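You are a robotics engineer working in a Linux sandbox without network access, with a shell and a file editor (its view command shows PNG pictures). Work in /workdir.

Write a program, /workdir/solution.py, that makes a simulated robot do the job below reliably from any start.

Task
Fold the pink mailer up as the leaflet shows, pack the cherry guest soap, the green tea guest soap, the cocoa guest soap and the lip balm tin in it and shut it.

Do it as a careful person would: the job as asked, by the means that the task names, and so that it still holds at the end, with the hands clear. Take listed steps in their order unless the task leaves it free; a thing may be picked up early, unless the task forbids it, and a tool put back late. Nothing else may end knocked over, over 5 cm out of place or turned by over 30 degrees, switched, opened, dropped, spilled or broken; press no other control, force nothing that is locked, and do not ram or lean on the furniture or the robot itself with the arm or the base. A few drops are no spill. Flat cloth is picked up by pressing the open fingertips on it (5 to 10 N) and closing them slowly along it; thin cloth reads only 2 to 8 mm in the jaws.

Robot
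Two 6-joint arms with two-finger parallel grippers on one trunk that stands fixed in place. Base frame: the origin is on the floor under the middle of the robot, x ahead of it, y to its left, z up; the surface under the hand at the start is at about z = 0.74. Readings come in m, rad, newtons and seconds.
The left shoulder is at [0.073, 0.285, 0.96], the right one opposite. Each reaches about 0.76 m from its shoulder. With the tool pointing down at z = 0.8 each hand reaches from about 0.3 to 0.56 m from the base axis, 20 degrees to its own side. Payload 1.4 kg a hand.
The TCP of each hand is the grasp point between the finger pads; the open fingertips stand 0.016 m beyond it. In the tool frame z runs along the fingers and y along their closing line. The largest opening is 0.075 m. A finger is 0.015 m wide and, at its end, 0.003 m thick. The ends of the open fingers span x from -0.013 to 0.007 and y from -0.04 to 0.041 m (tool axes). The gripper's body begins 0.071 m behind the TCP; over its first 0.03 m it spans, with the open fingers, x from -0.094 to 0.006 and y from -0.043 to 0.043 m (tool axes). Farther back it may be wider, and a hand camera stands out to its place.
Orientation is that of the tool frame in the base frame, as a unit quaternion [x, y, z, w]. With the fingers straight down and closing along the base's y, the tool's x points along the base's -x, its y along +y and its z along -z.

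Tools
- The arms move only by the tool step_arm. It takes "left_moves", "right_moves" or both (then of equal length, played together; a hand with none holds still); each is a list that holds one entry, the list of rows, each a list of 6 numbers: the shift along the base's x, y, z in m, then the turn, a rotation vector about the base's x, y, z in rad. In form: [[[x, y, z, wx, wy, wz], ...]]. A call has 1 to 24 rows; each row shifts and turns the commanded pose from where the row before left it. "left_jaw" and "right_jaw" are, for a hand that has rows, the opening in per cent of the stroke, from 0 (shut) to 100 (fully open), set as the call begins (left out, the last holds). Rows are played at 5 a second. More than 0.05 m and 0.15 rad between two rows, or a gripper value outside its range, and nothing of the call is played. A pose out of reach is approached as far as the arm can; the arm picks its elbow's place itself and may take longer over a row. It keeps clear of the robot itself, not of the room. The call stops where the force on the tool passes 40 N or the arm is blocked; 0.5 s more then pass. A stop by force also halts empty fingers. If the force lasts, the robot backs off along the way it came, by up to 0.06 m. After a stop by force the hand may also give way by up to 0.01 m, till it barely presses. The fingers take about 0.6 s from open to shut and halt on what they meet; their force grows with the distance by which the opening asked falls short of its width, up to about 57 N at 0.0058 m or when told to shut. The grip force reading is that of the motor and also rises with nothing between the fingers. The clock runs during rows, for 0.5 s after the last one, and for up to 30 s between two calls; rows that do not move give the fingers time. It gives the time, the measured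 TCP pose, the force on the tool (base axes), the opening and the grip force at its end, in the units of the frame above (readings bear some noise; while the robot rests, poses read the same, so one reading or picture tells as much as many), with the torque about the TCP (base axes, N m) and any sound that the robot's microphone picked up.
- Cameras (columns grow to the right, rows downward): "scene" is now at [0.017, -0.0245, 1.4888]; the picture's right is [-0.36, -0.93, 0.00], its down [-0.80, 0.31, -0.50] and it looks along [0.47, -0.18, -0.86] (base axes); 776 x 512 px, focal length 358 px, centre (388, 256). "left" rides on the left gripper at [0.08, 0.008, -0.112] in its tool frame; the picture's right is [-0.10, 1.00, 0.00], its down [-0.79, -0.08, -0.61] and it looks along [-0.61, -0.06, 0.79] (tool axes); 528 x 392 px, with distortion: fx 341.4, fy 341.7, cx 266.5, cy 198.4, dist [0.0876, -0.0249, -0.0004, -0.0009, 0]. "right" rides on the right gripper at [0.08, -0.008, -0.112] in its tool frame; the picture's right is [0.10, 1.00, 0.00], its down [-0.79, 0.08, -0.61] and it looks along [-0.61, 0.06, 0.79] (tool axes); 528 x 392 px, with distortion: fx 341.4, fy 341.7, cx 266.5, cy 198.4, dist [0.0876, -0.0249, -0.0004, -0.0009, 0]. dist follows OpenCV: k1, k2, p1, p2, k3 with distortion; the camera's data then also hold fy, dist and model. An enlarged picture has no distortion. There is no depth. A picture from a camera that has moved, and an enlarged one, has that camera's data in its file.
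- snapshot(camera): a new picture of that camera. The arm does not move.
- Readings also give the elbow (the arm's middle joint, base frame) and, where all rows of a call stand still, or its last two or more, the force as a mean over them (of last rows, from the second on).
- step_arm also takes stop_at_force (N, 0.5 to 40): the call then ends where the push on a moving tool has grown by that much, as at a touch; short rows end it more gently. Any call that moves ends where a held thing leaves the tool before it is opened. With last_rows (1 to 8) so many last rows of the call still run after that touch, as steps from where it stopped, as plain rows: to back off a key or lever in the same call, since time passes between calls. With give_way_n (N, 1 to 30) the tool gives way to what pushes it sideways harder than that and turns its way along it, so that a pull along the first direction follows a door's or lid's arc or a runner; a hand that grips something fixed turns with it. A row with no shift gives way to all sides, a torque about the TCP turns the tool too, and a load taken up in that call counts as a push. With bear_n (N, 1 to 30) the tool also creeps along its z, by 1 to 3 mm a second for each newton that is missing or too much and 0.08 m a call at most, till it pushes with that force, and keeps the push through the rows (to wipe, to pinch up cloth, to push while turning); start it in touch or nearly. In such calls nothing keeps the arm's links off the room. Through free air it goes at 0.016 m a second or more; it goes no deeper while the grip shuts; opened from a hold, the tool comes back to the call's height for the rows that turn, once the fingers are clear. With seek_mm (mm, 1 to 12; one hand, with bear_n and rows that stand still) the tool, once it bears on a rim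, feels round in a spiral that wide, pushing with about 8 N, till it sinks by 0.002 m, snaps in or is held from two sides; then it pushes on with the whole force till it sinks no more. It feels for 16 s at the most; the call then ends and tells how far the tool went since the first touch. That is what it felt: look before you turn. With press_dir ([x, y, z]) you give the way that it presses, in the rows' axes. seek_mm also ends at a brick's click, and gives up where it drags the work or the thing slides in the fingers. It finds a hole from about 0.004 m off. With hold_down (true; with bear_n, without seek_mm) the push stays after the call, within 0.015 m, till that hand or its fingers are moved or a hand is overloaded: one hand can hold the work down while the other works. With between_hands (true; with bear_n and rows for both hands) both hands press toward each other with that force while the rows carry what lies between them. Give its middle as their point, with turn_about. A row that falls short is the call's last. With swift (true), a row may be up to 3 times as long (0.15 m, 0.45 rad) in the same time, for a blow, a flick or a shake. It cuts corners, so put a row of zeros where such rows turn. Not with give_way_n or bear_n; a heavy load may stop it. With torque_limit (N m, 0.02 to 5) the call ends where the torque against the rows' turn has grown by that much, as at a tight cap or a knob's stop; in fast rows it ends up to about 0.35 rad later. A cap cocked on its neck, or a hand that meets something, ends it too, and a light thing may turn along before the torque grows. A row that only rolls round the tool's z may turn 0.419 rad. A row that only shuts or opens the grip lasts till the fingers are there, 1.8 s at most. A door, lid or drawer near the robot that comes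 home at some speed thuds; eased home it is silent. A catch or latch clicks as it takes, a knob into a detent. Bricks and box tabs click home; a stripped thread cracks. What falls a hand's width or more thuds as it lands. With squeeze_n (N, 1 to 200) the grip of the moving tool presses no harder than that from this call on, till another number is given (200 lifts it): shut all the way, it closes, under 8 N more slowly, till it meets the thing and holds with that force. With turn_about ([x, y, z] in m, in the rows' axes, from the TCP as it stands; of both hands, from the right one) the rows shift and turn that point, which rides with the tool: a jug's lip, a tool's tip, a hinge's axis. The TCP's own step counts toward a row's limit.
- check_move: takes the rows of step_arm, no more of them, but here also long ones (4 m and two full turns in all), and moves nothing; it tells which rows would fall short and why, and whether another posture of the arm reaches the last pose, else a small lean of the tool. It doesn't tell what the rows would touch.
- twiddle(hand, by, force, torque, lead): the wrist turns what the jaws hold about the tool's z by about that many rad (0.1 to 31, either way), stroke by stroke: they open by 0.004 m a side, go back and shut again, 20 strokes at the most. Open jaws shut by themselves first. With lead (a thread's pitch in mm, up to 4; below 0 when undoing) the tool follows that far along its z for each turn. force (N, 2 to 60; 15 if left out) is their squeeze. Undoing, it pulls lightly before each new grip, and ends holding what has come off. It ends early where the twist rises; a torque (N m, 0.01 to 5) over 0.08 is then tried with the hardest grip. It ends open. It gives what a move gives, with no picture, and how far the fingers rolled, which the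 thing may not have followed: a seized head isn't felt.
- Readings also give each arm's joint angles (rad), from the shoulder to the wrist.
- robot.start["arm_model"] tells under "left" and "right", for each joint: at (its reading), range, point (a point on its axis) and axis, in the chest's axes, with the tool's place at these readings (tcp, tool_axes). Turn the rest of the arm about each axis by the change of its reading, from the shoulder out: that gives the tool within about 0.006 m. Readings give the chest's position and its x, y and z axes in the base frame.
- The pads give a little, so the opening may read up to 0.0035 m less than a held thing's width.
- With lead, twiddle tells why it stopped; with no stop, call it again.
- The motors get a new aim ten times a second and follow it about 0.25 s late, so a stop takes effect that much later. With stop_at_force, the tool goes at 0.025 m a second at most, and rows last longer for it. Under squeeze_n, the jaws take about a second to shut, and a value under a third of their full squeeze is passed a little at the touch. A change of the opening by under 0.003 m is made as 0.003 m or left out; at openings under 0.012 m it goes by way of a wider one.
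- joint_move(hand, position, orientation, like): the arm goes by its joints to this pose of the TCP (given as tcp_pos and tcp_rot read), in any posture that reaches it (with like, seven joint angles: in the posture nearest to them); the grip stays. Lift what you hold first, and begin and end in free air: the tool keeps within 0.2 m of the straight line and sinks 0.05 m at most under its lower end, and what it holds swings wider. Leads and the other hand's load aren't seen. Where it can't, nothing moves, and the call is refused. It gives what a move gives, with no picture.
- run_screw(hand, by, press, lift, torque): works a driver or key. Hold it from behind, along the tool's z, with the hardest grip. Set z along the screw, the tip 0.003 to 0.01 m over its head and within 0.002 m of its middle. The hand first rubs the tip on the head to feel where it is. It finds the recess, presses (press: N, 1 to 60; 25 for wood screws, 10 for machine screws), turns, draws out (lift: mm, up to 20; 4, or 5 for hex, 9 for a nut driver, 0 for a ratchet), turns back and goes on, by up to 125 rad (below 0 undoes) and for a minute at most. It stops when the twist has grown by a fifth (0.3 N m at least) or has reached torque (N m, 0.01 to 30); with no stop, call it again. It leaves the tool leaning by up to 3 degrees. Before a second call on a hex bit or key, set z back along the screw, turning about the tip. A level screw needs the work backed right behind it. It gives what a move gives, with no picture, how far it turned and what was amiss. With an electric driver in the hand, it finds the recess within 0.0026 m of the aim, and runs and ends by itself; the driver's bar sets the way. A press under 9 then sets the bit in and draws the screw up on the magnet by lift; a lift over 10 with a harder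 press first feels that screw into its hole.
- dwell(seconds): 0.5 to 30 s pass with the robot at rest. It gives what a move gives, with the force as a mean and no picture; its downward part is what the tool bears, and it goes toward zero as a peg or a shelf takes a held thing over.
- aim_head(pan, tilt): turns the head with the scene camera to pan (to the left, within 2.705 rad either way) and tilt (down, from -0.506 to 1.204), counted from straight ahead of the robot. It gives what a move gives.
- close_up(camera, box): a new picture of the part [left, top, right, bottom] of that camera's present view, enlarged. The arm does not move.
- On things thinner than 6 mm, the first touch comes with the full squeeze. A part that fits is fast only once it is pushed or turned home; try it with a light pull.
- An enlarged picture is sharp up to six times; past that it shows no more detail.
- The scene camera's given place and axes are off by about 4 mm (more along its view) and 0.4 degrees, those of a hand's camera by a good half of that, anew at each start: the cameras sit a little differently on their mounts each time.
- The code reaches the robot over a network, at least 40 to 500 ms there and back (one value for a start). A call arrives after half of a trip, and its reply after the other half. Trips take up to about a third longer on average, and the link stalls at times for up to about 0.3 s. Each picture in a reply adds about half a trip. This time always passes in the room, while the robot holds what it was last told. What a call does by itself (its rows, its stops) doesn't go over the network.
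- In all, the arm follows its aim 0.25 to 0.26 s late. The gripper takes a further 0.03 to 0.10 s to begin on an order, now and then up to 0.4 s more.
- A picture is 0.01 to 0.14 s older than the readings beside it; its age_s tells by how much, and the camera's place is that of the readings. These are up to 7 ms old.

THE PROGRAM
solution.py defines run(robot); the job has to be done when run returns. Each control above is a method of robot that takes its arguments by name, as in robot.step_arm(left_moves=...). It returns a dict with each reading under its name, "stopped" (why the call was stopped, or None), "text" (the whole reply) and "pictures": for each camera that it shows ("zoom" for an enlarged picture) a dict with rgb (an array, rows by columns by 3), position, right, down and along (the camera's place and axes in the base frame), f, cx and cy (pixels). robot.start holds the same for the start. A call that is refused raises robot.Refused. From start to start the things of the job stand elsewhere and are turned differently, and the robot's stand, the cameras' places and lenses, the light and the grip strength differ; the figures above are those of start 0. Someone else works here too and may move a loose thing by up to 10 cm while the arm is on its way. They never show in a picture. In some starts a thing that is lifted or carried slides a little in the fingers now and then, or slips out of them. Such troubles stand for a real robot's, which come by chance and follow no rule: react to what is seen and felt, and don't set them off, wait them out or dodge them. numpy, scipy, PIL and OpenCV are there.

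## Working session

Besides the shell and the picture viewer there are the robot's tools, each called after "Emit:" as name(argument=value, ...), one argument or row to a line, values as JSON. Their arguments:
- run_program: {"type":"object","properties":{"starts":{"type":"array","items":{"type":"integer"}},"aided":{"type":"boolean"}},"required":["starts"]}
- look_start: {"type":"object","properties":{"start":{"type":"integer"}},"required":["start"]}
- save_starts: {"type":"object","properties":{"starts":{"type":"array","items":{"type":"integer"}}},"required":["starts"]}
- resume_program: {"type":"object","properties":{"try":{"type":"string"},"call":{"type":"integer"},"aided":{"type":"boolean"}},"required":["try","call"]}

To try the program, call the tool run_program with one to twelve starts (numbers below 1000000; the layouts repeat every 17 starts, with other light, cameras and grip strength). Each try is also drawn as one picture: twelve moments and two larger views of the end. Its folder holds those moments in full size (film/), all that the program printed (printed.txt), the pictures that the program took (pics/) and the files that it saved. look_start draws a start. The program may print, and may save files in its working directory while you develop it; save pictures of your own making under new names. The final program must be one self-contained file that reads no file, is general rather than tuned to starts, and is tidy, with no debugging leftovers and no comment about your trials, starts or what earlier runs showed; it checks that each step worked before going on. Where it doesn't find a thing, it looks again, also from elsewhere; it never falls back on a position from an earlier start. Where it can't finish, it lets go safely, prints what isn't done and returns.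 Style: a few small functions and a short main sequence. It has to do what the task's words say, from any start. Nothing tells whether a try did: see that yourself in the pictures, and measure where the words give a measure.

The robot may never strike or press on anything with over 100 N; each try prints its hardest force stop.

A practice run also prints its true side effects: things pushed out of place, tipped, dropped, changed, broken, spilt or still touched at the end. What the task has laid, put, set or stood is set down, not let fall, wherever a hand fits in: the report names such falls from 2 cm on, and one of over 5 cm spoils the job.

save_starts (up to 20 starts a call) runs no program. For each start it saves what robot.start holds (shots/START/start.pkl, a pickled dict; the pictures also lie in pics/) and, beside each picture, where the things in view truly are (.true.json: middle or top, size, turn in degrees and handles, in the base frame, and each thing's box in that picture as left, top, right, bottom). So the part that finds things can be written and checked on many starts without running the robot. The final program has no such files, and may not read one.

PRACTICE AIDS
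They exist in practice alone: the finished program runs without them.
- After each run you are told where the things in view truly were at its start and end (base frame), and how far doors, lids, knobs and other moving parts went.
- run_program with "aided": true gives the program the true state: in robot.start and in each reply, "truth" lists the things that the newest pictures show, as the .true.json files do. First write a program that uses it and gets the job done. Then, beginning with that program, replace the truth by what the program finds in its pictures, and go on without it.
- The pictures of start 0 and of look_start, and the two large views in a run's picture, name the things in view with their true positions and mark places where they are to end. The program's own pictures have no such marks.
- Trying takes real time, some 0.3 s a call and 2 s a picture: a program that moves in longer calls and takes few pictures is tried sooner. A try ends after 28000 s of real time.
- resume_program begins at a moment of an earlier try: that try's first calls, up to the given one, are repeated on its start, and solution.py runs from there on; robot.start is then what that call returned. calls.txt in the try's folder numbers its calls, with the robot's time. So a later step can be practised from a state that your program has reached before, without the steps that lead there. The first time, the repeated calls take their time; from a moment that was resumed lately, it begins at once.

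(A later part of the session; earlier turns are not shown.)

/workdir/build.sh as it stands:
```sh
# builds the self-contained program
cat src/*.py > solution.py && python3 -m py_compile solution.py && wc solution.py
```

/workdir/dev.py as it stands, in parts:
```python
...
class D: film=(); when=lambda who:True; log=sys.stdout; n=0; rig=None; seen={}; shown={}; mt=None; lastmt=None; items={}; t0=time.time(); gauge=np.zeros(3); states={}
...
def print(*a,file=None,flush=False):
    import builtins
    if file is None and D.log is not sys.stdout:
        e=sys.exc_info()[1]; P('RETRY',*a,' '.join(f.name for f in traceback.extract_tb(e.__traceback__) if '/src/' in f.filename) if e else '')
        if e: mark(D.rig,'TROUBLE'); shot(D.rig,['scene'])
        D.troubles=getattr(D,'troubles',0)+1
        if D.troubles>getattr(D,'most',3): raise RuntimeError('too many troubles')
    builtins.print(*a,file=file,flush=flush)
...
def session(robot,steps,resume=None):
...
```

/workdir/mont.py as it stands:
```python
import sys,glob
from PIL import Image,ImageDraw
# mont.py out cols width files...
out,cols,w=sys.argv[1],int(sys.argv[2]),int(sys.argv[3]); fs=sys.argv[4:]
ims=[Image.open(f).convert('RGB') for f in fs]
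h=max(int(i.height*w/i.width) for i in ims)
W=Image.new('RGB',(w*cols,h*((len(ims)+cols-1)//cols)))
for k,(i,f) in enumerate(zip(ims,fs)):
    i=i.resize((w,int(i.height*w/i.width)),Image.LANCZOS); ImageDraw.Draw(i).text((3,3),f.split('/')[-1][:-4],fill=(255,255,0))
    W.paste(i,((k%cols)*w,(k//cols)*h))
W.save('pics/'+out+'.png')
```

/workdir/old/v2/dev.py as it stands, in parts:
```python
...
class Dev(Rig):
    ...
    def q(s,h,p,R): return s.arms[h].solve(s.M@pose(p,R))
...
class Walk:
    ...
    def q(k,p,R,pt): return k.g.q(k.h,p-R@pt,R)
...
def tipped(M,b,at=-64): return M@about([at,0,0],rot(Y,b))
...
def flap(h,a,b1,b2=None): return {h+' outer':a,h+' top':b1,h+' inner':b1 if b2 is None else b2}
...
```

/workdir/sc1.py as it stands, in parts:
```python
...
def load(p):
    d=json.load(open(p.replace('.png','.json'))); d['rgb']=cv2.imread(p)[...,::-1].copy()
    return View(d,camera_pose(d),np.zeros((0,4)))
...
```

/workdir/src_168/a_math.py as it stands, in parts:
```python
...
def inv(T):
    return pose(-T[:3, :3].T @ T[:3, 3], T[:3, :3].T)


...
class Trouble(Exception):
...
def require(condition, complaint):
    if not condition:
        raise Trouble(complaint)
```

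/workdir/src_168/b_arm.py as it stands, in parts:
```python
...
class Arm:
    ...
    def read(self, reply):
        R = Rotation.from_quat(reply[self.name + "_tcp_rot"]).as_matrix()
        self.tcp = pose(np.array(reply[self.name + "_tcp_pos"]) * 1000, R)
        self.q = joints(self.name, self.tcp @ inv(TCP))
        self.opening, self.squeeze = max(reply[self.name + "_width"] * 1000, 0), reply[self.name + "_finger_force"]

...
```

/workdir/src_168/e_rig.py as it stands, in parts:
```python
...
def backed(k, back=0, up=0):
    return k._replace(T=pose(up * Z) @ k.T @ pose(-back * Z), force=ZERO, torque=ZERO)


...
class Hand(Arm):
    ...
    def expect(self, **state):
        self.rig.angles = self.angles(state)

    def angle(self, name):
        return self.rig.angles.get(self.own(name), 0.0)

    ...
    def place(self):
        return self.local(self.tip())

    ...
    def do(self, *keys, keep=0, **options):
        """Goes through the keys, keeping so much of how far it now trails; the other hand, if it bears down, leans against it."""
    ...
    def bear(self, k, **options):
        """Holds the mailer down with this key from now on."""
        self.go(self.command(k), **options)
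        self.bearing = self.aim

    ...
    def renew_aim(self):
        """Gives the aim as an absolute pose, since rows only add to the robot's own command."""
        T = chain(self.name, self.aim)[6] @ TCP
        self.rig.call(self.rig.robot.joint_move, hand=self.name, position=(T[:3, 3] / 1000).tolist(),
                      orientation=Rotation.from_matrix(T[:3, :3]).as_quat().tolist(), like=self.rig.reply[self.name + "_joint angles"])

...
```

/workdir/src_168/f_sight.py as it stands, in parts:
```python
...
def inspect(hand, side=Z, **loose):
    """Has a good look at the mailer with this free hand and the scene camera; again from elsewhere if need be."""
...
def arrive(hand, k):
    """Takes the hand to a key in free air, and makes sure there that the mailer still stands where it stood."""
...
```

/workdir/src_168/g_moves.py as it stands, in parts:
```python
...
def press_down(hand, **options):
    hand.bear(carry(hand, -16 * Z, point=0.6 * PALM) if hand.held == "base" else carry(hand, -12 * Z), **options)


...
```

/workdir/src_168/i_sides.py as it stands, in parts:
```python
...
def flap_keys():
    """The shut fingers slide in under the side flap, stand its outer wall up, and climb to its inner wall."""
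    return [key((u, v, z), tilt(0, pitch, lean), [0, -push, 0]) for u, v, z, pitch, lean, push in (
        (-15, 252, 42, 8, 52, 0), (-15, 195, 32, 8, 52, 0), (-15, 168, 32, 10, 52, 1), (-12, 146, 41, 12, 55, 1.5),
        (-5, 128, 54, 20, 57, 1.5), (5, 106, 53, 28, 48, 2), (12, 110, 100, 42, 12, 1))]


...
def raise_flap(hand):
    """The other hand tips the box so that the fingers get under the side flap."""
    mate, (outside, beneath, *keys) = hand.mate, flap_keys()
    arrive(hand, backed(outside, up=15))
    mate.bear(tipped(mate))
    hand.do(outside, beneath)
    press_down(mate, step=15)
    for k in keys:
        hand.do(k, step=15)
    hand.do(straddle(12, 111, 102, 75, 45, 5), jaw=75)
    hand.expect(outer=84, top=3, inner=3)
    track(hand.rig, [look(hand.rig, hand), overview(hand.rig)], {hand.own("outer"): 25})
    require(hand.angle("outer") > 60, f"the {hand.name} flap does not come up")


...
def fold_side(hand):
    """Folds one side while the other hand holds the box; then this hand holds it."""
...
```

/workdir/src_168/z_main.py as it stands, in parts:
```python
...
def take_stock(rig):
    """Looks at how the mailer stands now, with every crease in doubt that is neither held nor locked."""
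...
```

```bash
cd /workdir && cp solution_171.py solution.py; ls runs | tail -2; grep -n "gauge" runs/172_start263/log.txt; sed -n '/prop_walls/,$p' runs/172_start263/log.txt | cut -c1-200 | head -120
```

```text
171_start276
172_start263
2:gauge [-7.6 -5.7 -0.6]
=== 167 prop_walls right t=303 real=402
171 track  266/0.69 moved [-0 1 -0] err [-1.8  0.5  0.2]  
172 stand_walls/prop_walls r[41 100 32]P[-1 0 1]w49.5/0 
173 stand_walls/prop_walls r[37 101 21]P[-1 1 2]w49.5/0 
174 stand_walls/prop_walls r[35 104 16]P[-0 0 -7]w49.5/0 
175 stand_walls/prop_walls r[40 101 21]P[0 0 0]w5.5/0 rfe=90 STOP stopped in row 3 (right hand): the held thing left the tool; the commanded pose is now the measured one
176 stand_walls/prop_walls l[-66 34 26]P[-1 -0 -11]w2.0/52 
177 prop_walls/withdraw l[-63 33 29]P[-0 -0 -1]w2.2/52 
178 prop_walls/withdraw l[-65 33 29]P[0 -0 -1]w30.2/0 F=91
179 prop_walls/withdraw l[-68 100 73]P[-0 1 2]w30.2/0 
182 track  294/0.75 moved [2 -2 -0] err [-1.3 -0.1  0.1] B64(64) 
   sweep l 90>-80 90>-80 90>-100 90>-80 [8 240 21 6 99]
187 track  223/0.75 moved [-1 1 0] err [-1.   1.3  0.4]  
188 prop_walls/stand_lid l[79 95 141]P[1 -1 -7] B=87
190 track  274/0.74 moved [-1 -1 -0] err [-1.6  0.6  0.2] B85(87) 
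191 prop_walls/stand_lid l[74 96 143]P[1 -2 -12] B=89
193 track  277/0.77 moved [-0 0 0] err [-1.8  0.6  0.3] B88(89) 
194 stand_walls/prop_walls r[38 101 14]P[-3 0 -4]w2.0/52 rfe=91 L=1
195 stand_walls/prop_walls l[111 106 138]P[1 -0 -3] 
   OFF l [ 0.3 -1.  -0.9  3.2  0.8 -0.4]
   OFF l [ 0.4 -0.6 -1.6  3.6 -0.3 -1.1]
   RENEW l view_from/travel [ 0.4 -0.6 -1.6  3.6 -0.3 -1.1] [ 0.2 -0.5 -0.7  0.1 -0.2 -0.1] 
200 track  369/0.81 moved [1 -2 -1] err [-1.9 -1.4 -0.4] B89(89) 
201 keep_hold/press_down r[37 99 14]P[0 0 -9]w2.0/52 
=== 201 hold_box right t=355 real=488
   place l [394 -135 -5] -> [394 -120 -5] 4.1 [40 88 26 99] [21 75 9 99] rim [19 32]
202 hold_box/shift r[38 89 17]P[-2 -0 0]w2.0/52 rfe=94 rbe=92 M[402 -120 -4 0]
203 hold_box/shift r[39 99 17]P[-1 -1 -0]w2.0/52 B=88 M[401 -116 -3 0]
204 hold_box/press_down r[38 100 15]P[-0 -0 -8]w2.0/52 
207 track  369/0.78 moved [-2 -1 2] err [-1.1  0.2  0.2]  
208 hold_box/press_down r[38 101 15]P[-0 -0 -8]w2.0/52 
=== 208 fold_ear left t=363 real=504
   sweep l 40>-60 40>-60 40>-60 40>-60 50>-60 50>-60 50>-60 50>-60 50>-60 50>-60 60>-80 60>-80 [31 69 23 8 95]
211 track  348/0.78 moved [-1 -2 0] err [-2.2 -1.5  0.3]  
212 fold_ear/push_round l[-34 71 23]P[-1 2 2] lfe=146
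213 fold_ear/push_round l[-39 63 23]P[-0 -1 1] lfe=156
214 fold_ear/push_round l[-41 147 78]P[-2 3 4] lfe=90
=== 214 fold_ear left t=385 real=542
   sweep l 60>-80 60>-80 60>-80 60>-80 60>-80 60>-80 60>-80 60>-80 60>-80 60>-80 60>-60 70>-60 [23 115 15 8 99]
218 track  248/0.76 moved [1 4 0] err [-1.7  2.2  0.6]  
219 fold_ear/push_round l[45 66 24]P[1 -1 0] rfe=92 lbe=157
220 fold_ear/push_round l[45 66 24]P[1 -1 0] 
221 fold_ear/push_round l[31 154 72]P[-1 2 1] lbe=91
224 track  351/0.79 moved [-0 -3 -0] err [-0.9 -1.  -0.5] lfe91(90) lbe91(91) 
=== 224 raise_flap left t=407 real=582
227 track  304/0.72 moved [-0 4 1] err [-1.   2.5  0.2]  
228 fold_side/raise_flap r[38 106 17]P[1 -2 -3]w2.0/52 ro=11 rfe=89 rbe=90 M[400 -118 -2 11]
231 fold_side/raise_flap l[-11 199 36]P[1 -3 -3] lo=3
234 raise_flap/press_down r[37 103 14]P[-1 0 -7]w2.0/52 ro=1 lo=20 lt=8 li=8 M[400 -115 -2 0]
237 fold_side/raise_flap l[-9 170 37]P[0 -4 -3] rfe=92 lo=24 lt=17 li=12
240 fold_side/raise_flap l[-9 150 42]P[1 -5 -1] lo=40 lt=9 li=5
243 fold_side/raise_flap l[-8 133 44]P[2 -5 -0] lo=53 lt=5 li=2 M[399 -117 -2 0]
246 fold_side/raise_flap l[0 109 46]P[2 -4 -2] lo=82
249 fold_side/raise_flap l[10 109 94]P[-3 1 5] lo=84 lt=8 li=4
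252 fold_side/raise_flap l[11 145 97]P[1 0 -1] lo=87
256 track  260/0.76 moved [-1 -3 0] err [-1.1  0.8 -0.5] lo85(87) lt3(9) 
=== 256 roll_over left t=432 real=636
257 fold_side/roll_over l[16 128 103]P[-1 -2 1] lo=90 lt=16 li=9
258 fold_side/roll_over l[16 112 89]P[-0 -1 -1] lt=48 li=13
259 fold_side/roll_over l[19 105 75]P[-1 0 -1] rbe=92 lt=74
260 fold_side/roll_over l[26 99 56]P[-1 1 -1] lo=88 lt=98 li=15
261 fold_side/roll_over l[31 99 47]P[1 2 -3] li=26
262 fold_side/close_wall l[39 98 35]P[2 2 -3]w66.0/0 li=41
263 fold_side/close_wall l[42 97 30]P[2 2 -1]w56.3/0 rfe=93 li=46
264 fold_side/close_wall l[43 99 24]P[0 2 -1]w44.2/0 li=58
265 fold_side/close_wall l[43 97 22]P[-0 2 -1]w33.5/1 li=63
266 fold_side/close_wall l[44 100 23]P[1 -0 -2]w9.0/17 lo=90 lt=72 li=108
=== 266 lock left t=449 real=662
267 fold_side/lock l[42 99 22]P[0 1 -3]w9.0/17 lt=78 li=102
268 lock/press l[42 99 22]P[-1 1 -3]w9.0/18 lt=81 li=99 [click, click]
269 lock/press l[42 99 22]P[-0 1 -3]w9.0/17 lt=83 li=97
270 lock/press l[44 100 21]P[-1 1 -3]w9.0/18 lt=89 li=91
271 lock/press l[43 99 21]P[-1 1 -4]w15.0/0 lt=91 li=88
272 lock/press l[43 99 21]P[0 1 -5]w15.0/0 
273 lock/press l[43 99 22]P[0 1 -5]w15.0/0 
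274 fold_side/lock l[46 100 24]P[-0 0 -0]w15.0/0 
275 fold_side/clamp_side l[45 100 25]P[0 -0 -1]w8.8/52 
276 keep_hold/press_down l[41 100 19]P[-0 1 -11]w8.8/52 
277 let_go/withdraw r[41 100 18]P[0 -0 -0]w2.0/52 
278 let_go/withdraw r[41 100 18]P[1 -0 -2]w40.0/0 rfe=89 rbe=90
279 let_go/withdraw r[34 103 82]P[-3 0 4]w40.0/0 
=== 279 hold_box left t=496 real=751
   place r [390 -122 -2] -> [390 -122 -2] 0.7 [25 71 26 99] [46 97 21 99] rim [30]
280 hold_box/press_down l[41 100 19]P[-0 1 -10]w8.8/52 
   OFF r [ 0.8 -1.3 -1.9  0.9  1.   2.8]
   RENEW r view_from/travel [ 0.8 -1.3 -1.9  0.9  1.   2.8] [ 0.4 -0.6 -0.6  0.3  0.6  0.5] 
284 track  390/0.79 moved [2 2 0] err [-0.2  2.6  0.5]  
=== 284 raise_flap right t=504 real=768
287 track  318/0.70 moved [-0 -2 0] err [-0.6  0.8  0.6]  
288 fold_side/raise_flap l[42 103 23]P[3 -2 -7]w8.8/52  M[401 -114 -2 11]
291 fold_side/raise_flap r[-15 199 28]P[1 -2 -0] ro=2
294 raise_flap/press_down l[38 98 19]P[-1 1 -11]w8.8/52 rt=8 ri=8 ro=18 M[402 -118 -1 1]
297 fold_side/raise_flap r[-15 173 28]P[1 -3 -1] rt=11 ri=10 ro=28
300 fold_side/raise_flap r[-13 149 38]P[1 -3 -0] rt=7 ri=6 ro=42
303 fold_side/raise_flap r[-6 133 46]P[1 -3 1] rt=0 ri=0 ro=60
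306 fold_side/raise_flap r[4 108 50]P[1 -4 -2] ro=90
309 fold_side/raise_flap r[16 106 102]P[1 -0 -1] rt=4 ri=3
312 fold_side/raise_flap r[14 148 100]P[0 0 -1] 
316 track  219/0.76 moved [1 0 0] err [-1.5  0.9 -0.2] ro87(90) 
=== 316 roll_over right t=529 real=826
317 fold_side/roll_over r[13 128 100]P[3 -2 -3] rt=16 ri=12
318 fold_side/roll_over r[15 112 86]P[1 -1 -3] rt=53
319 fold_side/roll_over r[13 104 71]P[1 -0 -4] rt=78
320 fold_side/roll_over r[20 98 55]P[3 1 -5] rt=98 ri=14 ro=88
321 fold_side/roll_over r[29 99 44]P[4 2 -6] ri=26
322 fold_side/close_wall r[42 97 37]P[3 2 -3]w66.0/1 ri=36
323 fold_side/close_wall r[44 98 31]P[-0 2 -0]w56.0/0 ri=45
324 fold_side/close_wall r[44 95 29]P[0 1 -1]w44.0/1 ri=50
325 fold_side/close_wall r[43 94 24]P[1 1 -3]w33.3/1 ri=56
326 fold_side/close_wall r[45 102 25]P[2 -0 -3]w9.0/28 rt=73 ri=107 ro=90 M[403 -116 -1 0]
=== 326 lock right t=546 real=853
327 fold_side/lock r[43 101 24]P[-1 1 -3]w8.8/29 
328 lock/press r[44 101 24]P[1 0 -7]w8.8/28 
329 lock/press r[44 101 24]P[2 0 -8]w8.8/28 
330 lock/press r[44 102 24]P[2 0 -8]w8.8/28 
331 lock/press r[42 101 21]P[-0 0 -4]w14.7/0 rt=91 ri=88 [click, click]
332 lock/press r[42 101 21]P[-0 0 -4]w14.7/0 
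333 lock/press r[41 102 21]P[0 0 -5]w14.7/0 
334 fold_side/lock r[43 101 23]P[-0 0 1]w14.7/0 
335 fold_side/clamp_side r[43 102 23]P[1 -0 -1]w8.8/52 
```

```bash
cd /workdir && md5sum solution.py solution_171.py; ls runs/172_start263/f2[2-5]*.png | tr '\n' ' '; python3 - <<'E'
import glob,json
for R,lo,hi in (('171_start263',220,240),('172_start263',220,257)):
    calls=[int(l.split()[0]) for l in open(f'/workdir/runs/{R}/calls.txt') if 'close_up' in l]; fs=sorted(glob.glob(f'/workdir/runs/{R}/pics/*_zoom.png'))
    for c,f in zip(calls,fs):
        if lo<=c<=hi:
            j=json.load(open(f[:-4]+'.json'))
            if j['position'][2]<1.2: print(R,c,f[-12:],j['position'],j['along'])
E
sed -n 205,226p runs/171_start263/calls.txt | tr '\n' ';'; grep -n "^def arrive" -A22 solution.py; grep -n "^def track" -A40 solution.py; sed -n 1148,1160p solution.py; grep -n "^def fold_ears" -A16 solution.py
```

```text
0decb4a520ba357fd21f35dd121abdfc  solution.py
0decb4a520ba357fd21f35dd121abdfc  solution_171.py
runs/172_start263/f228s.png runs/172_start263/f229l.png runs/172_start263/f231s.png runs/172_start263/f232l.png runs/172_start263/f234s.png runs/172_start263/f235l.png runs/172_start263/f237s.png runs/172_start263/f238l.png runs/172_start263/f240s.png runs/172_start263/f241l.png runs/172_start263/f243s.png runs/172_start263/f244l.png runs/172_start263/f246s.png runs/172_start263/f247l.png runs/172_start263/f249s.png runs/172_start263/f250l.png runs/172_start263/f252s.png runs/172_start263/f253l.png 171_start263 221 258_zoom.png [0.3664, 0.0325, 1.1246] [-0.0821, -0.388, -0.918]
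171_start263 222 259_zoom.png [-0.1921, -1.2488, 1.153] [0.4041, 0.888, -0.2192]
171_start263 224 262_zoom.png [0.3014, 0.2386, 0.8566] [0.6721, -0.6368, -0.3778]
171_start263 225 263_zoom.png [-0.1921, -1.2488, 1.153] [0.4041, 0.888, -0.2192]
171_start263 235 273_zoom.png [0.2574, 0.0505, 0.8741] [0.9873, -0.1393, -0.0771]
171_start263 236 274_zoom.png [-0.1921, -1.2488, 1.153] [0.4041, 0.888, -0.2192]
172_start263 223 262_zoom.png [0.3453, 0.0126, 1.1062] [0.307, -0.1109, -0.9452]
172_start263 224 263_zoom.png [-0.1921, -1.2488, 1.153] [0.4041, 0.888, -0.2192]
172_start263 226 265_zoom.png [0.3004, 0.2269, 0.8575] [0.6954, -0.6092, -0.381]
172_start263 227 266_zoom.png [-0.1921, -1.2488, 1.153] [0.4041, 0.888, -0.2192]
172_start263 229 268_zoom.png [-0.1921, -1.2488, 1.153] [0.4041, 0.888, -0.2192]
172_start263 230 269_zoom.png [0.3003, 0.227, 0.8574] [0.6955, -0.609, -0.3814]
172_start263 232 271_zoom.png [-0.1921, -1.2488, 1.153] [0.4041, 0.888, -0.2192]
172_start263 233 272_zoom.png [0.2957, 0.1751, 0.832] [0.7173, -0.6013, -0.3521]
172_start263 235 275_zoom.png [-0.1921, -1.2488, 1.153] [0.4041, 0.888, -0.2192]
172_start263 236 276_zoom.png [0.2959, 0.1747, 0.8314] [0.72, -0.5983, -0.3516]
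172_start263 238 278_zoom.png [-0.1921, -1.2488, 1.153] [0.4041, 0.888, -0.2192]
172_start263 239 279_zoom.png [0.293, 0.1431, 0.8294] [0.7473, -0.5824, -0.32]
172_start263 241 281_zoom.png [-0.1921, -1.2488, 1.153] [0.4041, 0.888, -0.2192]
172_start263 242 282_zoom.png [0.2887, 0.1207, 0.8313] [0.7677, -0.5725, -0.2881]
172_start263 244 284_zoom.png [-0.1921, -1.2488, 1.153] [0.4041, 0.888, -0.2192]
172_start263 245 285_zoom.png [0.2766, 0.0933, 0.8276] [0.842, -0.4888, -0.2284]
172_start263 247 287_zoom.png [-0.1921, -1.2488, 1.153] [0.4041, 0.888, -0.2192]
172_start263 248 288_zoom.png [0.2723, 0.0507, 0.8307] [0.9072, -0.371, -0.1982]
172_start263 250 290_zoom.png [-0.1921, -1.2488, 1.153] [0.4041, 0.888, -0.2192]
172_start263 251 291_zoom.png [0.2654, 0.0081, 0.8773] [0.9846, -0.1312, -0.1157]
172_start263 253 293_zoom.png [-0.1921, -1.2488, 1.153] [0.4041, 0.888, -0.2192]
172_start263 254 294_zoom.png [0.2658, 0.0395, 0.8747] [0.9919, -0.1072, -0.0685]
172_start263 255 295_zoom.png [0.2658, 0.0395, 0.8747] [0.9919, -0.1072, -0.0685]
172_start263 256 296_zoom.png [-0.1921, -1.2488, 1.153] [0.4041, 0.888, -0.2192]
205 360.3 s close_up;206 361.6 s step_arm;207 364.5 s step_arm;208 364.8 s close_up;209 365.2 s close_up;210 371.0 s step_arm;211 374.6 s step_arm;212 377.9 s step_arm;213 383.4 s step_arm;214 385.2 s step_arm;215 385.5 s close_up;216 385.9 s close_up;217 391.9 s step_arm;218 394.6 s step_arm;219 397.4 s step_arm;220 399.9 s step_arm;221 400.2 s close_up;222 400.6 s close_up;223 406.0 s step_arm;224 406.3 s close_up;225 406.7 s close_up;226 408.4 s step_arm;963:def arrive(hand, k):
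964-    """Takes the hand to a key in free air, and makes sure there that the mailer still stands where it stood."""
965-    rig = hand.rig
966-    for _ in range(3):
967-        hand.travel(hand.posture(k.T), k.jaw)
968-        before = rig.M
969-        if not track(rig, [look(rig, hand), overview(rig)]):
970-            inspect(hand)
971-        elif norm(gap(before, rig.M) * [1, 1, 1, 150, 150, 150]) < 10:
972-            return
973-    raise Trouble("the mailer does not stay in its place")
974-
975-
976-# Corners of the two shut fingers, and the ways in which a hand may press down with them.
977-FINGERS = np.array([(x, side * y, z) for z, back, y in ((0, -6, 3), (-10, -14, 4), (-20, -23, 5.5), (-30, -31, 7), (-42, -41, 11),
978-                                                        (-55, -52, 15), (-70, -75, 20)) for x in (back, 6) for side in (1, -1)])
979-PALM = np.array([6.0, 0, -87])
980-PRESSING = ANY_WAY[ANY_WAY[:, 2, 2] < -0.63][::2]
981-
982-
983-def under(hand, names, spot, push, off=0, **state):
984-    """Every way to lay the shut fingers against the outer face of a panel (and those level with it), with a cost for each."""
985-    T = hand.panel(names[0], **state)
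931:def track(rig, views, loose={}):
932-    """Brings the mailer's place and angles up to date; loose names creases that may be far off, and by how much."""
933-    tries = []
934-    for wide in (False, True):
935-        M, angles = seek_mailer(views, rig.M, rig.angles, 125, 30)[0] if wide else rig.M, dict(rig.angles)
936-        for name, doubt in loose.items():
937-            angles[name] = likely_angle(views, M, angles, name, doubt)
938-        *quality, M, angles = adjust(views, M, angles, loose)
939-        for name in [name for name, doubt in loose.items() if doubt >= 20]:
940-            if (angle := sharpest_angle(views, M, angles, name)) != angles[name]:
941-                *quality, M, angles = adjust(views, M, {**angles, name: angle}, loose)
942-        tries.append((*quality, M, angles))
943-        if quality[1] > 0.6:
944-            break
945-    count, share, M, angles = max(tries, key=lambda t: t[0])
946-    found = share > 0.35 and count * share > 22
947-    if found:
948-        rig.M, rig.angles = M, angles
949-    return found
950-
951-
952-def inspect(hand, side=Z, **loose):
953-    """Has a good look at the mailer with this free hand and the scene camera; again from elsewhere if need be."""
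954-    rig, tried = hand.rig, []
955-    for _ in range(3):
956-        view = view_from(hand, apply(rig.M, [10, 30 * SIDE[hand.name], 40]), tried, (rig.M @ hand.mirror)[:3, :3] @ side)
957-        if track(rig, [view, overview(rig)], {hand.own(name): doubt for name, doubt in loose.items()}):
958-            return
959-        tried.append(hand.q)
960-    raise Trouble("the mailer is not found")
961-
962-
963-def arrive(hand, k):
964-    """Takes the hand to a key in free air, and makes sure there that the mailer still stands where it stood."""
965-    rig = hand.rig
966-    for _ in range(3):
967-        hand.travel(hand.posture(k.T), k.jaw)
968-        before = rig.M
969-        if not track(rig, [look(rig, hand), overview(rig)]):
970-            inspect(hand)
971-        elif norm(gap(before, rig.M) * [1, 1, 1, 150, 150, 150]) < 10:
def hold_box(hand, jobs, **loose):
    """Has the hand slide the box that it holds to the best place for the other hand's jobs, and press it down there."""
    shift(hand, best_way(hand.rig, jobs(hand.mate))[0])
    press_down(hand)
    inspect(hand.mate, **loose)
    if hand.locked:
        hand.grip = hand.place()
    elif hand.held == "base":
        press_down(hand)
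    else:
        note_grip(hand, hand.held)


1387:def fold_ears(hand):
1388-    for least in (79, 68, 68):
1389-        ears = [(name, end) for name, end in (("front_ear", -1), ("back_ear", 1)) if hand.angle(name) < least]
1390-        if not ears:
1391-            return
1392-        for name, end in ears:
1393-            fold_ear(hand, name, end)
1394-        inspect(hand, front_ear=20, back_ear=20)
1395-    raise Trouble(f"the {hand.name} ears do not stay in")
1396-
1397-
1398-def keep_hold(hand):
1399-    """The hand has clamped a side of the box, and holds it from now on."""
1400-    hand.held, hand.grip = "base", hand.place()
1401-    press_down(hand)
1402-
1403-
```

```bash
cd /workdir && A=runs/171_start263/pics; B=runs/172_start263/pics; python3 mont.py m 4 480 $A/258_zoom.png $A/262_zoom.png $A/273_zoom.png $A/274_zoom.png $B/262_zoom.png $B/265_zoom.png $B/295_zoom.png $B/296_zoom.png $B/272_zoom.png $B/276_zoom.png $B/279_zoom.png $B/282_zoom.png
```

```text
(no output)
```

View /workdir/pics/m.png

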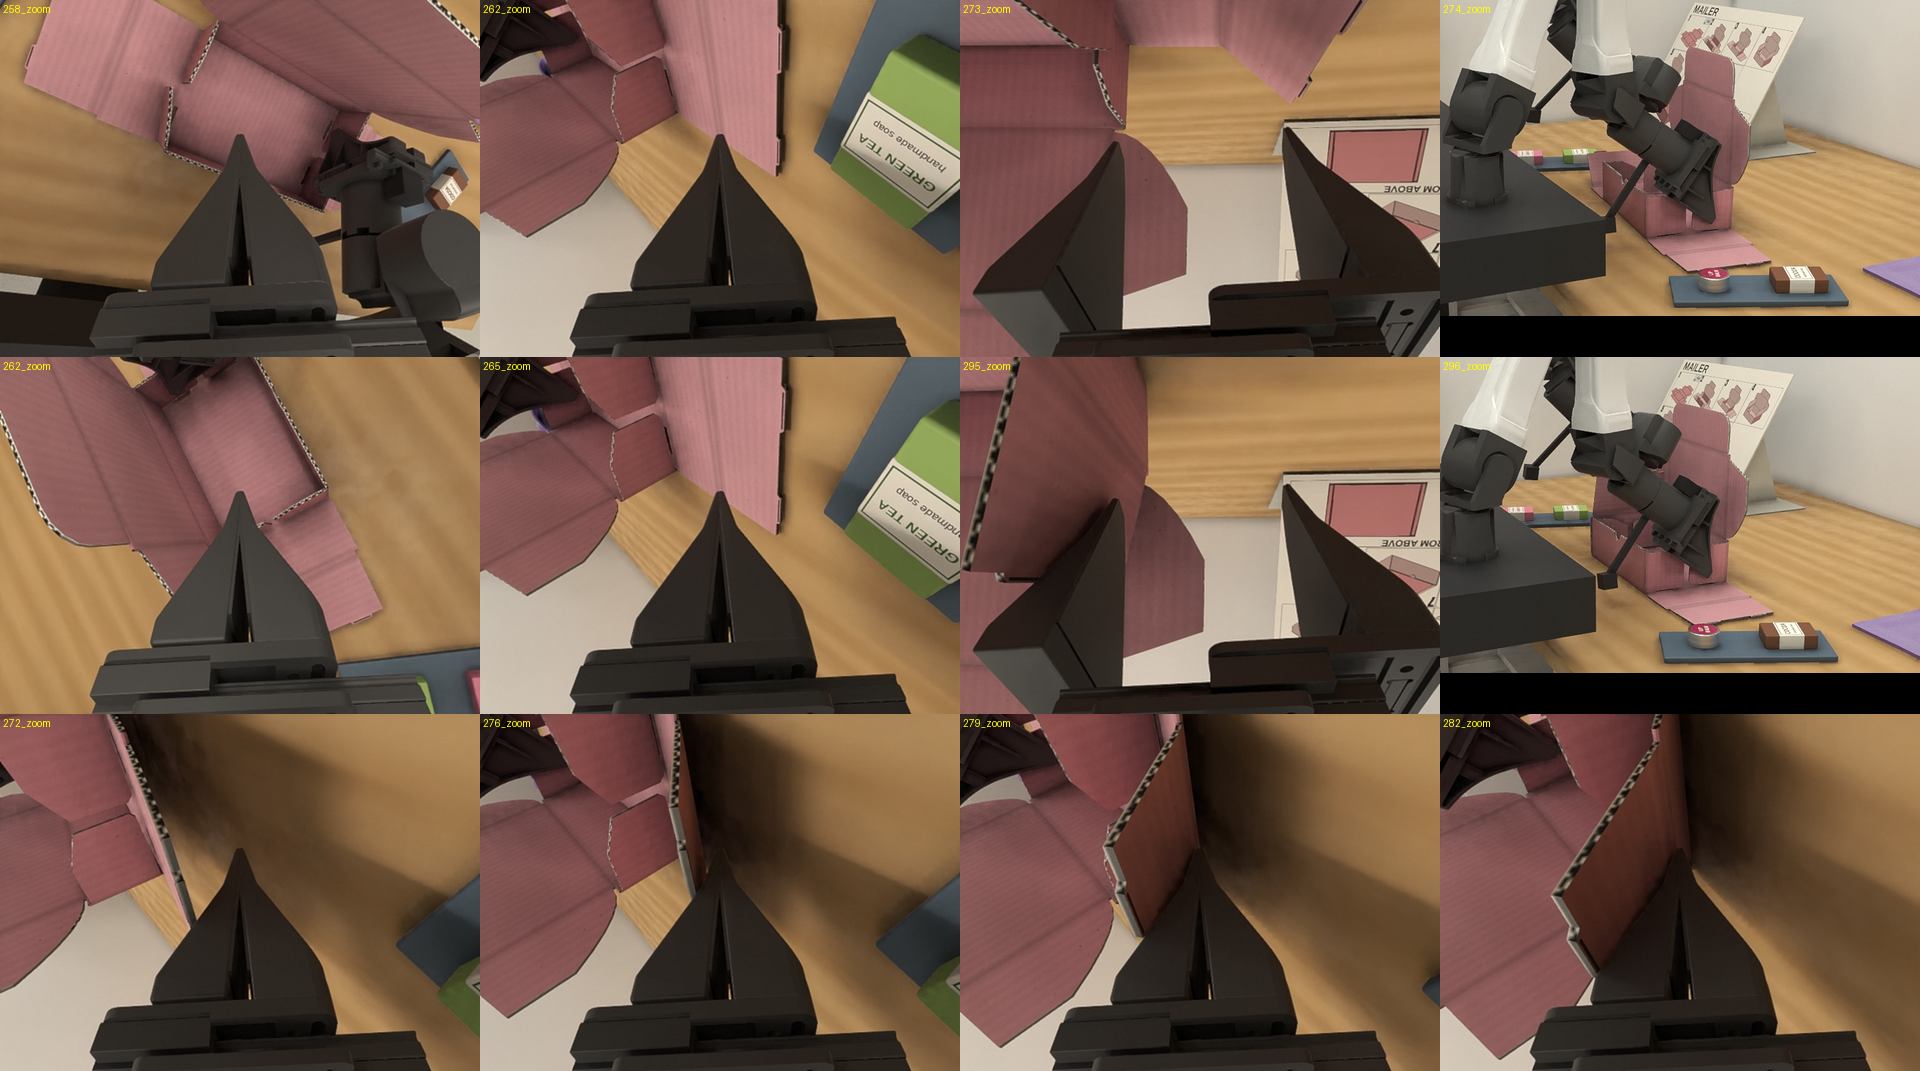

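```bash
cd /workdir; grep -n "    def renew_aim" -A16 solution.py; grep -n "    def go" -A26 solution.py; grep -n "    def read" -A8 solution.py; grep -n "    def travel" -A22 solution.py; grep -n "    def expect" -A4 solution.py; grep -ln "def raise_flap" src/*.py; grep -n '"top"\|top=' solution.py
```

```text
750:    def renew_aim(self):
751-        """Gives the aim as an absolute pose, since rows only add to the robot's own command."""
752-        T = chain(self.name, self.aim)[6] @ TCP
753-        self.rig.call(self.rig.robot.joint_move, hand=self.name, position=(T[:3, 3] / 1000).tolist(),
754-                      orientation=Rotation.from_matrix(T[:3, :3]).as_quat().tolist(), like=self.rig.reply[self.name + "_joint angles"])
755-
756-    def park(self):
757-        poses = pose(grid([240, 300], [350, 410], [930, 990]) * [1, SIDE[self.name], 1], tool(20 * SIDE[self.name]))
758-        q = self.solve(poses)
759-        self.travel(q[(worry(self.room(q, 75, {}, touching=False)) + 0.1 * norm(q - self.q)).argmin()])
760-        self.idle = True
761-
762-    def withdraw(self, back=0, up=0, aside=0, jaw=None):
763-        """Stops pushing, opens the fingers if told to, slides to its own side, and draws back along the fingers and upward."""
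764-        self.held = self.bearing = None
765-        if jaw is not None:
766-            self.go(self.q)
686:    def go(self, *path, jaw=None, along={}, **options):
687-        self.claim(path)
688-        if jaw is not None:
689-            options[self.name + "_jaw"] = float(np.clip(jaw / 0.75, 0, 100))
690-        self.rig.play({self: path or [self.aim], **along}, **options)
691-
692-    def do(self, *keys, keep=0, **options):
693-        """Goes through the keys, keeping so much of how far it now trails; the other hand, if it bears down, leans against it."""
694-        mate, along = self.mate, {}
695-        if mate.bearing is not None:
696-            along[mate] = [mate.leaning(mate.bearing, (self.rig.M @ self.mirror)[:3, :2] @ keys[-1].force[:2] * -0.45)]
697-        keys = [keys[0], *(b._replace(T=T) for a, b in zip(keys, keys[1:])
698-                           for T in between(a.T, b.T, int(norm(gap(a.T, b.T)[3:]) / 0.3) + 1))]
699-        self.go(*[self.command(k) + keep * (self.aim - self.q) for k in keys], along=along, **options)
700-
701-    def bear(self, k, **options):
702-        """Holds the mailer down with this key from now on."""
703-        self.go(self.command(k), **options)
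704-        self.bearing = self.aim
705-
706-    def route(self, goal, opening):
707-        """A clear way through joint space, by growing a tree from either end and then cutting corners."""
708-        start, random, k = self.aim, self.rig.random, 0
709-        ends = self.room(np.array([start, goal]), opening, {}, touching=False)
710-
711-        def clear(a, b):
712-            q, need = np.linspace(a, b, int(norm((b - a) * WEIGHTS) / 0.1) + 2), LEAST * (1 if k < 400 else 0.5)
207:    def read(self, reply):
208-        R = Rotation.from_quat(reply[self.name + "_tcp_rot"]).as_matrix()
209-        self.tcp = pose(np.array(reply[self.name + "_tcp_pos"]) * 1000, R)
210-        self.q = joints(self.name, self.tcp @ inv(TCP))
211-        self.opening, self.squeeze = max(reply[self.name + "_width"] * 1000, 0), reply[self.name + "_finger_force"]
212-
213-    def stand(self, errors=None):
214-        e = self.errors if errors is None else errors
215-        return pose(e[12:15]) @ about(shoulder(self.name), spin([e[15], e[16], 0]))
737:    def travel(self, goal, jaw=None):
738-        """Goes through free air: gently if it carries something, else the more briskly the more room there is."""
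739-        opening = max(jaw or 0, self.opening)
740-        self.claim([goal])
741-        for q in self.route(goal, opening):
742-            rows = np.array(self.rows([q], 12, 0.045))
743-            room = self.room(rows, opening, {}, touching=False)[:, 1:].min(1)
744-            ticks = np.cumsum(1 / np.clip(room // 11, 2, 2 if self.fetched else 6)) // 1
745-            self.go(*rows[:-1][np.diff(ticks) > 0], q, jaw=jaw, step=85, turn=0.31, swift=not self.fetched, rest=1)
746-            require(abs(self.aim - q).max() < 0.03, f"the {self.name} hand is held up by the other arm")
747-        if abs((self.aim - self.q) / FRICTION).max() > 4.5:
748-            self.renew_aim()
749-
750-    def renew_aim(self):
751-        """Gives the aim as an absolute pose, since rows only add to the robot's own command."""
752-        T = chain(self.name, self.aim)[6] @ TCP
753-        self.rig.call(self.rig.robot.joint_move, hand=self.name, position=(T[:3, 3] / 1000).tolist(),
754-                      orientation=Rotation.from_matrix(T[:3, :3]).as_quat().tolist(), like=self.rig.reply[self.name + "_joint angles"])
755-
756-    def park(self):
757-        poses = pose(grid([240, 300], [350, 410], [930, 990]) * [1, SIDE[self.name], 1], tool(20 * SIDE[self.name]))
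758-        q = self.solve(poses)
759-        self.travel(q[(worry(self.room(q, 75, {}, touching=False)) + 0.1 * norm(q - self.q)).argmin()])
616:    def expect(self, **state):
617-        self.rig.angles = self.angles(state)
618-
619-    def angle(self, name):
620-        return self.rig.angles.get(self.own(name), 0.0)
src/i_sides.py
265:            ("top", _h + "_outer", 166.4, [(-61.3, 166.4), (-61.2, 173.1), (61.2, 173.1), (61.3, 166.4)]),
1451:    hand.expect(outer=84, top=3, inner=3)
1468:    hand.expect(outer=52, top=55, inner=57)
1532:    hand.expect(outer=90, top=88, inner=92, front_ear=90, back_ear=90, front=88, back=88)
1552:    again = hand.angle("top") >= 25
1860:            hand.expect(top=55, inner=57)
```

```bash
cd /workdir && cp -r src src_171 && python3 - <<'E'
def sub(f,a,b):
    s=open(f).read(); assert s.count(a)==1,(f,a); open(f,'w').write(s.replace(a,b))
sub('src/i_sides.py','''    """The other hand tips the box so that the fingers get under the side flap."""
    mate, (outside, beneath, *keys) = hand.mate, flap_keys()
    arrive(hand, backed(outside, up=15))
    mate.bear(tipped(mate))
    hand.do(outside, beneath)
    press_down(mate, step=15)
    for k in keys:
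''','''    """The other hand tips the box so that the fingers get under the side flap. A flap that stays down has given way at its top:
    then the box stays tipped until the fingers are under the outer wall itself."""
    mate, keys, depth = hand.mate, flap_keys(), 4 if hand.angle("top") > 10 else 2
    arrive(hand, backed(keys[0], up=15))
    mate.bear(tipped(mate))
    hand.do(*keys[:depth])
    press_down(mate, step=15)
    for k in keys[depth:]:
''')
sub('src/i_sides.py','''    require(hand.angle("outer") > 60, f"the {hand.name} flap does not come up")
''','''    if hand.angle("outer") <= 60:
        hand.expect(top=20, inner=15)
        raise Trouble(f"the {hand.name} flap does not come up")
''')
E
cat > solution.py <<'E'
exec(open('/workdir/dev.py').read())
D.film=['scene','left']; D.when=lambda who:'raise_flap' in who or 'roll_over' in who; D.most=1
def steps(rig):
    st=pickle.load(open('/workdir/runs/172_start263/states.pkl','rb'))[224]
    L,R=rig.hands['left'],rig.hands['right']
    R.aim=R.q+st[2]['right']['aim']-st[2]['right']['q']; R.bearing=R.aim
    L.aim=L.q.copy(); L.idle=True; L.renew_aim()
    rig.M=rig.M@inv(R.mirror@R.mirror)
    L.expect(outer=0,top=20,inner=15)
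    inspect(L); take_stock(rig); R.grip=R.place()
    fold_side(L)
def run(robot): session(robot,steps,resume=('172_start263',224))
E
sed -n 236,246p runs/171_start263/calls.txt | tr '\n' ';'
```

```text
236 421.0 s close_up;237 422.7 s step_arm;238 423.9 s step_arm;239 425.3 s step_arm;240 427.5 s step_arm;241 428.5 s step_arm;242 430.8 s step_arm;243 431.0 s close_up;244 431.5 s close_up;245 437.4 s step_arm;246 438.6 s step_arm;
```

Emit:
resume_program(
  try="171_start263",
  call=241,
  aided=true,
)

```text
start 263: the program ran to its end; ended at 533 s after 71 calls; force stops 0; side effects: mailer left side is still touched; mailer left inner is still touched; mailer left roll is still touched; picture: runs/173_start263/film.png
truly, at the start (base frame, m): pink mailer middle [0.317, -0.068, 0.741], turned -85.0 degrees; cherry guest soap middle [0.292, 0.235, 0.757], turned -107.0 degrees; pink mailer inside top [0.321, -0.067, 0.743], turned -85.0 degrees; green tea guest soap middle [0.388, 0.206, 0.757], turned -107.0 degrees; cocoa guest soap middle [0.401, -0.453, 0.757], turned 67.0 degrees; lip balm tin middle [0.309, -0.414, 0.757], turned 67.0 degrees; pink mailer right wall top middle [0.331, -0.237, 0.741], turned to 0.0 degrees (shut 90.0, open 0.0); pink mailer right inner wall middle [0.334, -0.271, 0.741], turned to 0.0 degrees (shut 90.0, open 0.0); pink mailer right outer wall middle [0.329, -0.202, 0.741], turned to 0.0 degrees (shut 90.0, open 0.0); pink mailer right front ear middle [0.234, -0.204, 0.741], turned to -0.0 degrees (shut 90.0, open 0.0); pink mailer right back ear middle [0.422, -0.188, 0.741], turned to 0.0 degrees (shut 90.0, open 0.0); pink mailer left outer wall middle [0.306, 0.067, 0.741], turned to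 0.0 degrees (shut 90.0, open 0.0); pink mailer left front ear middle [0.212, 0.052, 0.741], turned to -0.0 degrees (shut 90.0, open 0.0); pink mailer left wall top middle [0.303, 0.102, 0.741], turned to 0.0 degrees (shut 90.0, open 0.0); pink mailer left inner wall middle [0.3, 0.136, 0.741], turned to 0.0 degrees (shut 90.0, open 0.0); pink mailer front wall middle [0.222, -0.076, 0.741], turned to 0.0 degrees (shut 90.0, open 0.0)
truly, at the end (base frame, m): pink mailer middle [0.396, -0.118, 0.741], turned -97.0 degrees; cherry guest soap middle [0.292, 0.235, 0.757], turned -107.0 degrees; pink mailer inside top [0.4, -0.118, 0.743], turned -97.0 degrees; green tea guest soap middle [0.388, 0.206, 0.757], turned -107.0 degrees; cocoa guest soap middle [0.401, -0.453, 0.757], turned 67.0 degrees; lip balm tin middle [0.309, -0.414, 0.757], turned 67.0 degrees; pink mailer left back ear middle [0.445, -0.023, 0.773], turned to 89.9 degrees (shut 90.0, open 0.0); pink mailer left outer wall middle [0.409, -0.016, 0.773], turned to 90.3 degrees (shut 90.0, open 0.0); pink mailer left inner wall middle [0.408, -0.022, 0.773], turned to 89.2 degrees (shut 90.0, open 0.0); pink mailer left wall top middle [0.408, -0.019, 0.804], turned to 91.3 degrees (shut 90.0, open 0.0); pink mailer right lid wing middle [0.45, -0.241, 0.868], turned to 1.1 degrees (shut 90.0, open 0.0); pink mailer left front ear middle [0.372, -0.014, 0.773], turned to 89.9 degrees (shut 90.0, open 0.0); pink mailer right back ear middle [0.42, -0.222, 0.773], turned to 89.6 degrees (shut 90.0, open 0.0); pink mailer right front ear middle [0.347, -0.214, 0.773], turned to 87.3 degrees (shut 90.0, open 0.0); pink mailer right outer wall middle [0.379, -0.252, 0.742], turned to 0.7 degrees (shut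 90.0, open 0.0); pink mailer left lid wing middle [0.478, -0.012, 0.868], turned to 1.4 degrees (shut 90.0, open 0.0)
truly, parts that move: pink mailer right wall top turns from 90 (shut) to 0 (open) degrees: 0 at the start, 0 to 0.1 on the way, 0 at the end; pink mailer right inner wall turns from 90 (shut) to 0 (open) degrees: 0 at the start, 0 to 0 on the way, -0 at the end; pink mailer right outer wall turns from 90 (shut) to 0 (open) degrees: 0 at the start, 0 to 11.9 on the way, 0.7 at the end; pink mailer right front ear turns from 90 (shut) to 0 (open) degrees: -0 at the start, -0 to 161.7 on the way, 87.3 at the end; pink mailer right back ear turns from 90 (shut) to 0 (open) degrees: 0 at the start, -6 to 155.9 on the way, 89.6 at the end; pink mailer left outer wall turns from 90 (shut) to 0 (open) degrees: 0 at the start, 0 to 90.3 on the way, 90.3 at the end; pink mailer left front ear turns from 90 (shut) to 0 (open) degrees: -0 at the start, -0 to 155 on the way, 89.9 at the end; pink mailer left wall top turns from 90 (shut) to 0 (open) degrees: 0 at the start, 0 to 93.4 on the way, 91.3 at the end
```

```bash
cd /workdir && cp solution.py resume_test.py; cp solution_171.py solution.py; R=runs/$(ls runs | tail -1); echo $R; cut -c1-200 $R/log.txt | head -90
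```

```text
runs/173_start263
   RENEW l  [0. 0. 0. 0. 0. 0.] [-0.1  0.1 -0.1  0.2 -0.1 -0.1] rbe=91 rfe=93 B=88 F=89 lbe=89 M[393 -118 -5 0]
226 view_from/travel l[-58 117 222]P[0 -1 0] lw=2
228 track  377/0.70 moved [-7 -3 -3] err [-1.3 -2.3 -0.8]  
=== 228 take_stock t=432 real=617
231 track  399/0.74 moved [-0 -1 0] err [-1.7 -2.9 -0.7] rbe89(91) ro1(1) rfe90(92) rw3(1) L-1(1) lbe90(89) lw1(1) 
=== 231 hold_box right t=434 real=625
   place l [384 -127 -6] -> [384 -127 -6] 3.0 [40 81 26 99] [18 65 10 99] rim [23]
232 hold_box/press_down r[38 99 16]P[0 0 -9]w2.0/52 
235 track  403/0.74 moved [-0 -0 0] err [-1.7 -3.2 -0.7]  
236 hold_box/press_down r[38 98 16]P[0 0 -9]w2.0/52 
=== 236 raise_flap left t=445 real=640
237 arrive/travel l[-13 251 61]P[0 0 1] lt=43
239 track  306/0.68 moved [-0 4 0] err [-1.9  0.9 -0.2] li18(-0) lt24(43) 
240 fold_side/raise_flap r[38 105 18]P[0 -2 -3]w2.0/52 ro=12 M[392 -120 -5 11]
243 fold_side/raise_flap l[-13 144 42]P[1 -2 -1] lt=45 lo=4 lfe=78
246 raise_flap/press_down r[38 100 17]P[-7 3 -1]w2.2/52 ro=5 lt=43 lo=22 M[394 -115 -5 5]
   LAG 0.17
249 fold_side/raise_flap l[-7 148 30]P[2 -10 -2] ro=3 lo=25 M[395 -116 -6 3]
252 fold_side/raise_flap l[3 112 43]P[1 -4 -1] ro=1 rfe=88 lo=78 lfe=88 M[398 -120 -8 0]
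255 fold_side/raise_flap l[10 111 93]P[-4 1 5] lo=72 M[396 -120 -7 0]
258 fold_side/raise_flap l[13 144 99]P[1 0 -1] li=3 lt=58 lo=65
262 track  241/0.65 238/0.69 moved [3 -2 -2] err [-1.8 -0.2  0. ] lt3(58) lo81(64) lfe80(89) 
=== 262 roll_over left t=464 real=684
263 fold_side/roll_over l[16 116 104]P[-1 -0 2] lt=61 lo=76
266 fold_side/roll_over l[14 107 84]P[-1 0 0] li=6 lt=81 lo=77
269 fold_side/roll_over l[14 105 70]P[-0 0 -1] li=11 lt=93
272 fold_side/roll_over l[32 93 66]P[-1 1 -2] li=18 lt=89
275 fold_side/roll_over l[42 93 59]P[0 2 -5] li=40 lt=74
278 fold_side/close_wall l[46 91 45]P[1 3 -6]w66.0/1 li=82 lt=46 lo=82
279 fold_side/close_wall l[36 101 19]P[-1 3 -3]w56.0/0 li=79 lt=75 lo=88 M[395 -118 -7 0]
280 fold_side/close_wall l[36 103 19]P[-1 3 -1]w44.0/0 lt=83
281 fold_side/close_wall l[37 102 19]P[0 2 -1]w33.5/2 li=81 lt=85
282 fold_side/close_wall l[39 102 21]P[2 0 -0]w9.2/8 li=109 lt=71 lo=90
=== 282 lock left t=487 real=723
283 fold_side/lock l[37 101 20]P[-0 1 -3]w9.2/8 li=99 lt=81 [click, click]
284 lock/press l[37 101 20]P[-1 1 -3]w9.2/8 li=95 lt=85
285 lock/press l[38 101 20]P[-1 1 -3]w9.2/8 li=91 lt=90
286 lock/press l[38 100 20]P[-0 1 -5]w9.2/8 
287 lock/press l[38 101 20]P[0 1 -5]w15.5/0 li=88 lt=91
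288 lock/press l[38 101 20]P[1 1 -6]w15.2/0 
289 lock/press l[38 101 20]P[-0 1 -5]w15.2/0 
290 fold_side/lock l[40 101 23]P[-0 0 -1]w15.5/1 
291 fold_side/clamp_side l[40 101 23]P[0 0 -1]w8.5/52 lfe=90
292 keep_hold/press_down l[37 101 18]P[-0 1 -10]w8.5/52 
293 let_go/withdraw r[40 100 19]P[-1 0 1]w2.0/52 
294 let_go/withdraw r[40 99 19]P[-1 -0 1]w40.0/0 
295 let_go/withdraw r[38 100 89]P[-3 1 3]w40.0/0 
=== 295 END t=533 real=810
```

```bash
cd /workdir && md5sum solution.py solution_171.py && bash build.sh && diff solution_171.py solution.py; cp solution.py solution_174.py; md5sum solution.py; grep -n "open(\|pickle\|truth\|/workdir" solution.py; ls runs | tail -3
```

```text
0decb4a520ba357fd21f35dd121abdfc  solution.py
0decb4a520ba357fd21f35dd121abdfc  solution_171.py
 1934 12689 94386 solution.py
1442,1444c1442,1445
<     """The other hand tips the box so that the fingers get under the side flap."""
<     mate, (outside, beneath, *keys) = hand.mate, flap_keys()
<     arrive(hand, backed(outside, up=15))
---
>     """The other hand tips the box so that the fingers get under the side flap. A flap that stays down has given way at its top:
>     then the box stays tipped until the fingers are under the outer wall itself."""
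>     mate, keys, depth = hand.mate, flap_keys(), 4 if hand.angle("top") > 10 else 2
>     arrive(hand, backed(keys[0], up=15))
1446c1447
<     hand.do(outside, beneath)
---
>     hand.do(*keys[:depth])
1448c1449
<     for k in keys:
---
>     for k in keys[depth:]:
1453c1454,1456
<     require(hand.angle("outer") > 60, f"the {hand.name} flap does not come up")
---
>     if hand.angle("outer") <= 60:
>         hand.expect(top=20, inner=15)
>         raise Trouble(f"the {hand.name} flap does not come up")
92c4f02c4ae03530ce2d31344b05dfe4  solution.py
171_start276
172_start263
173_start263
```

Emit:
save_starts(
  starts=[263],
)

```text
shots/263: start.pkl, pics/000_scene.true.json, pics/000_right.true.json, pics/000_left.true.json
```

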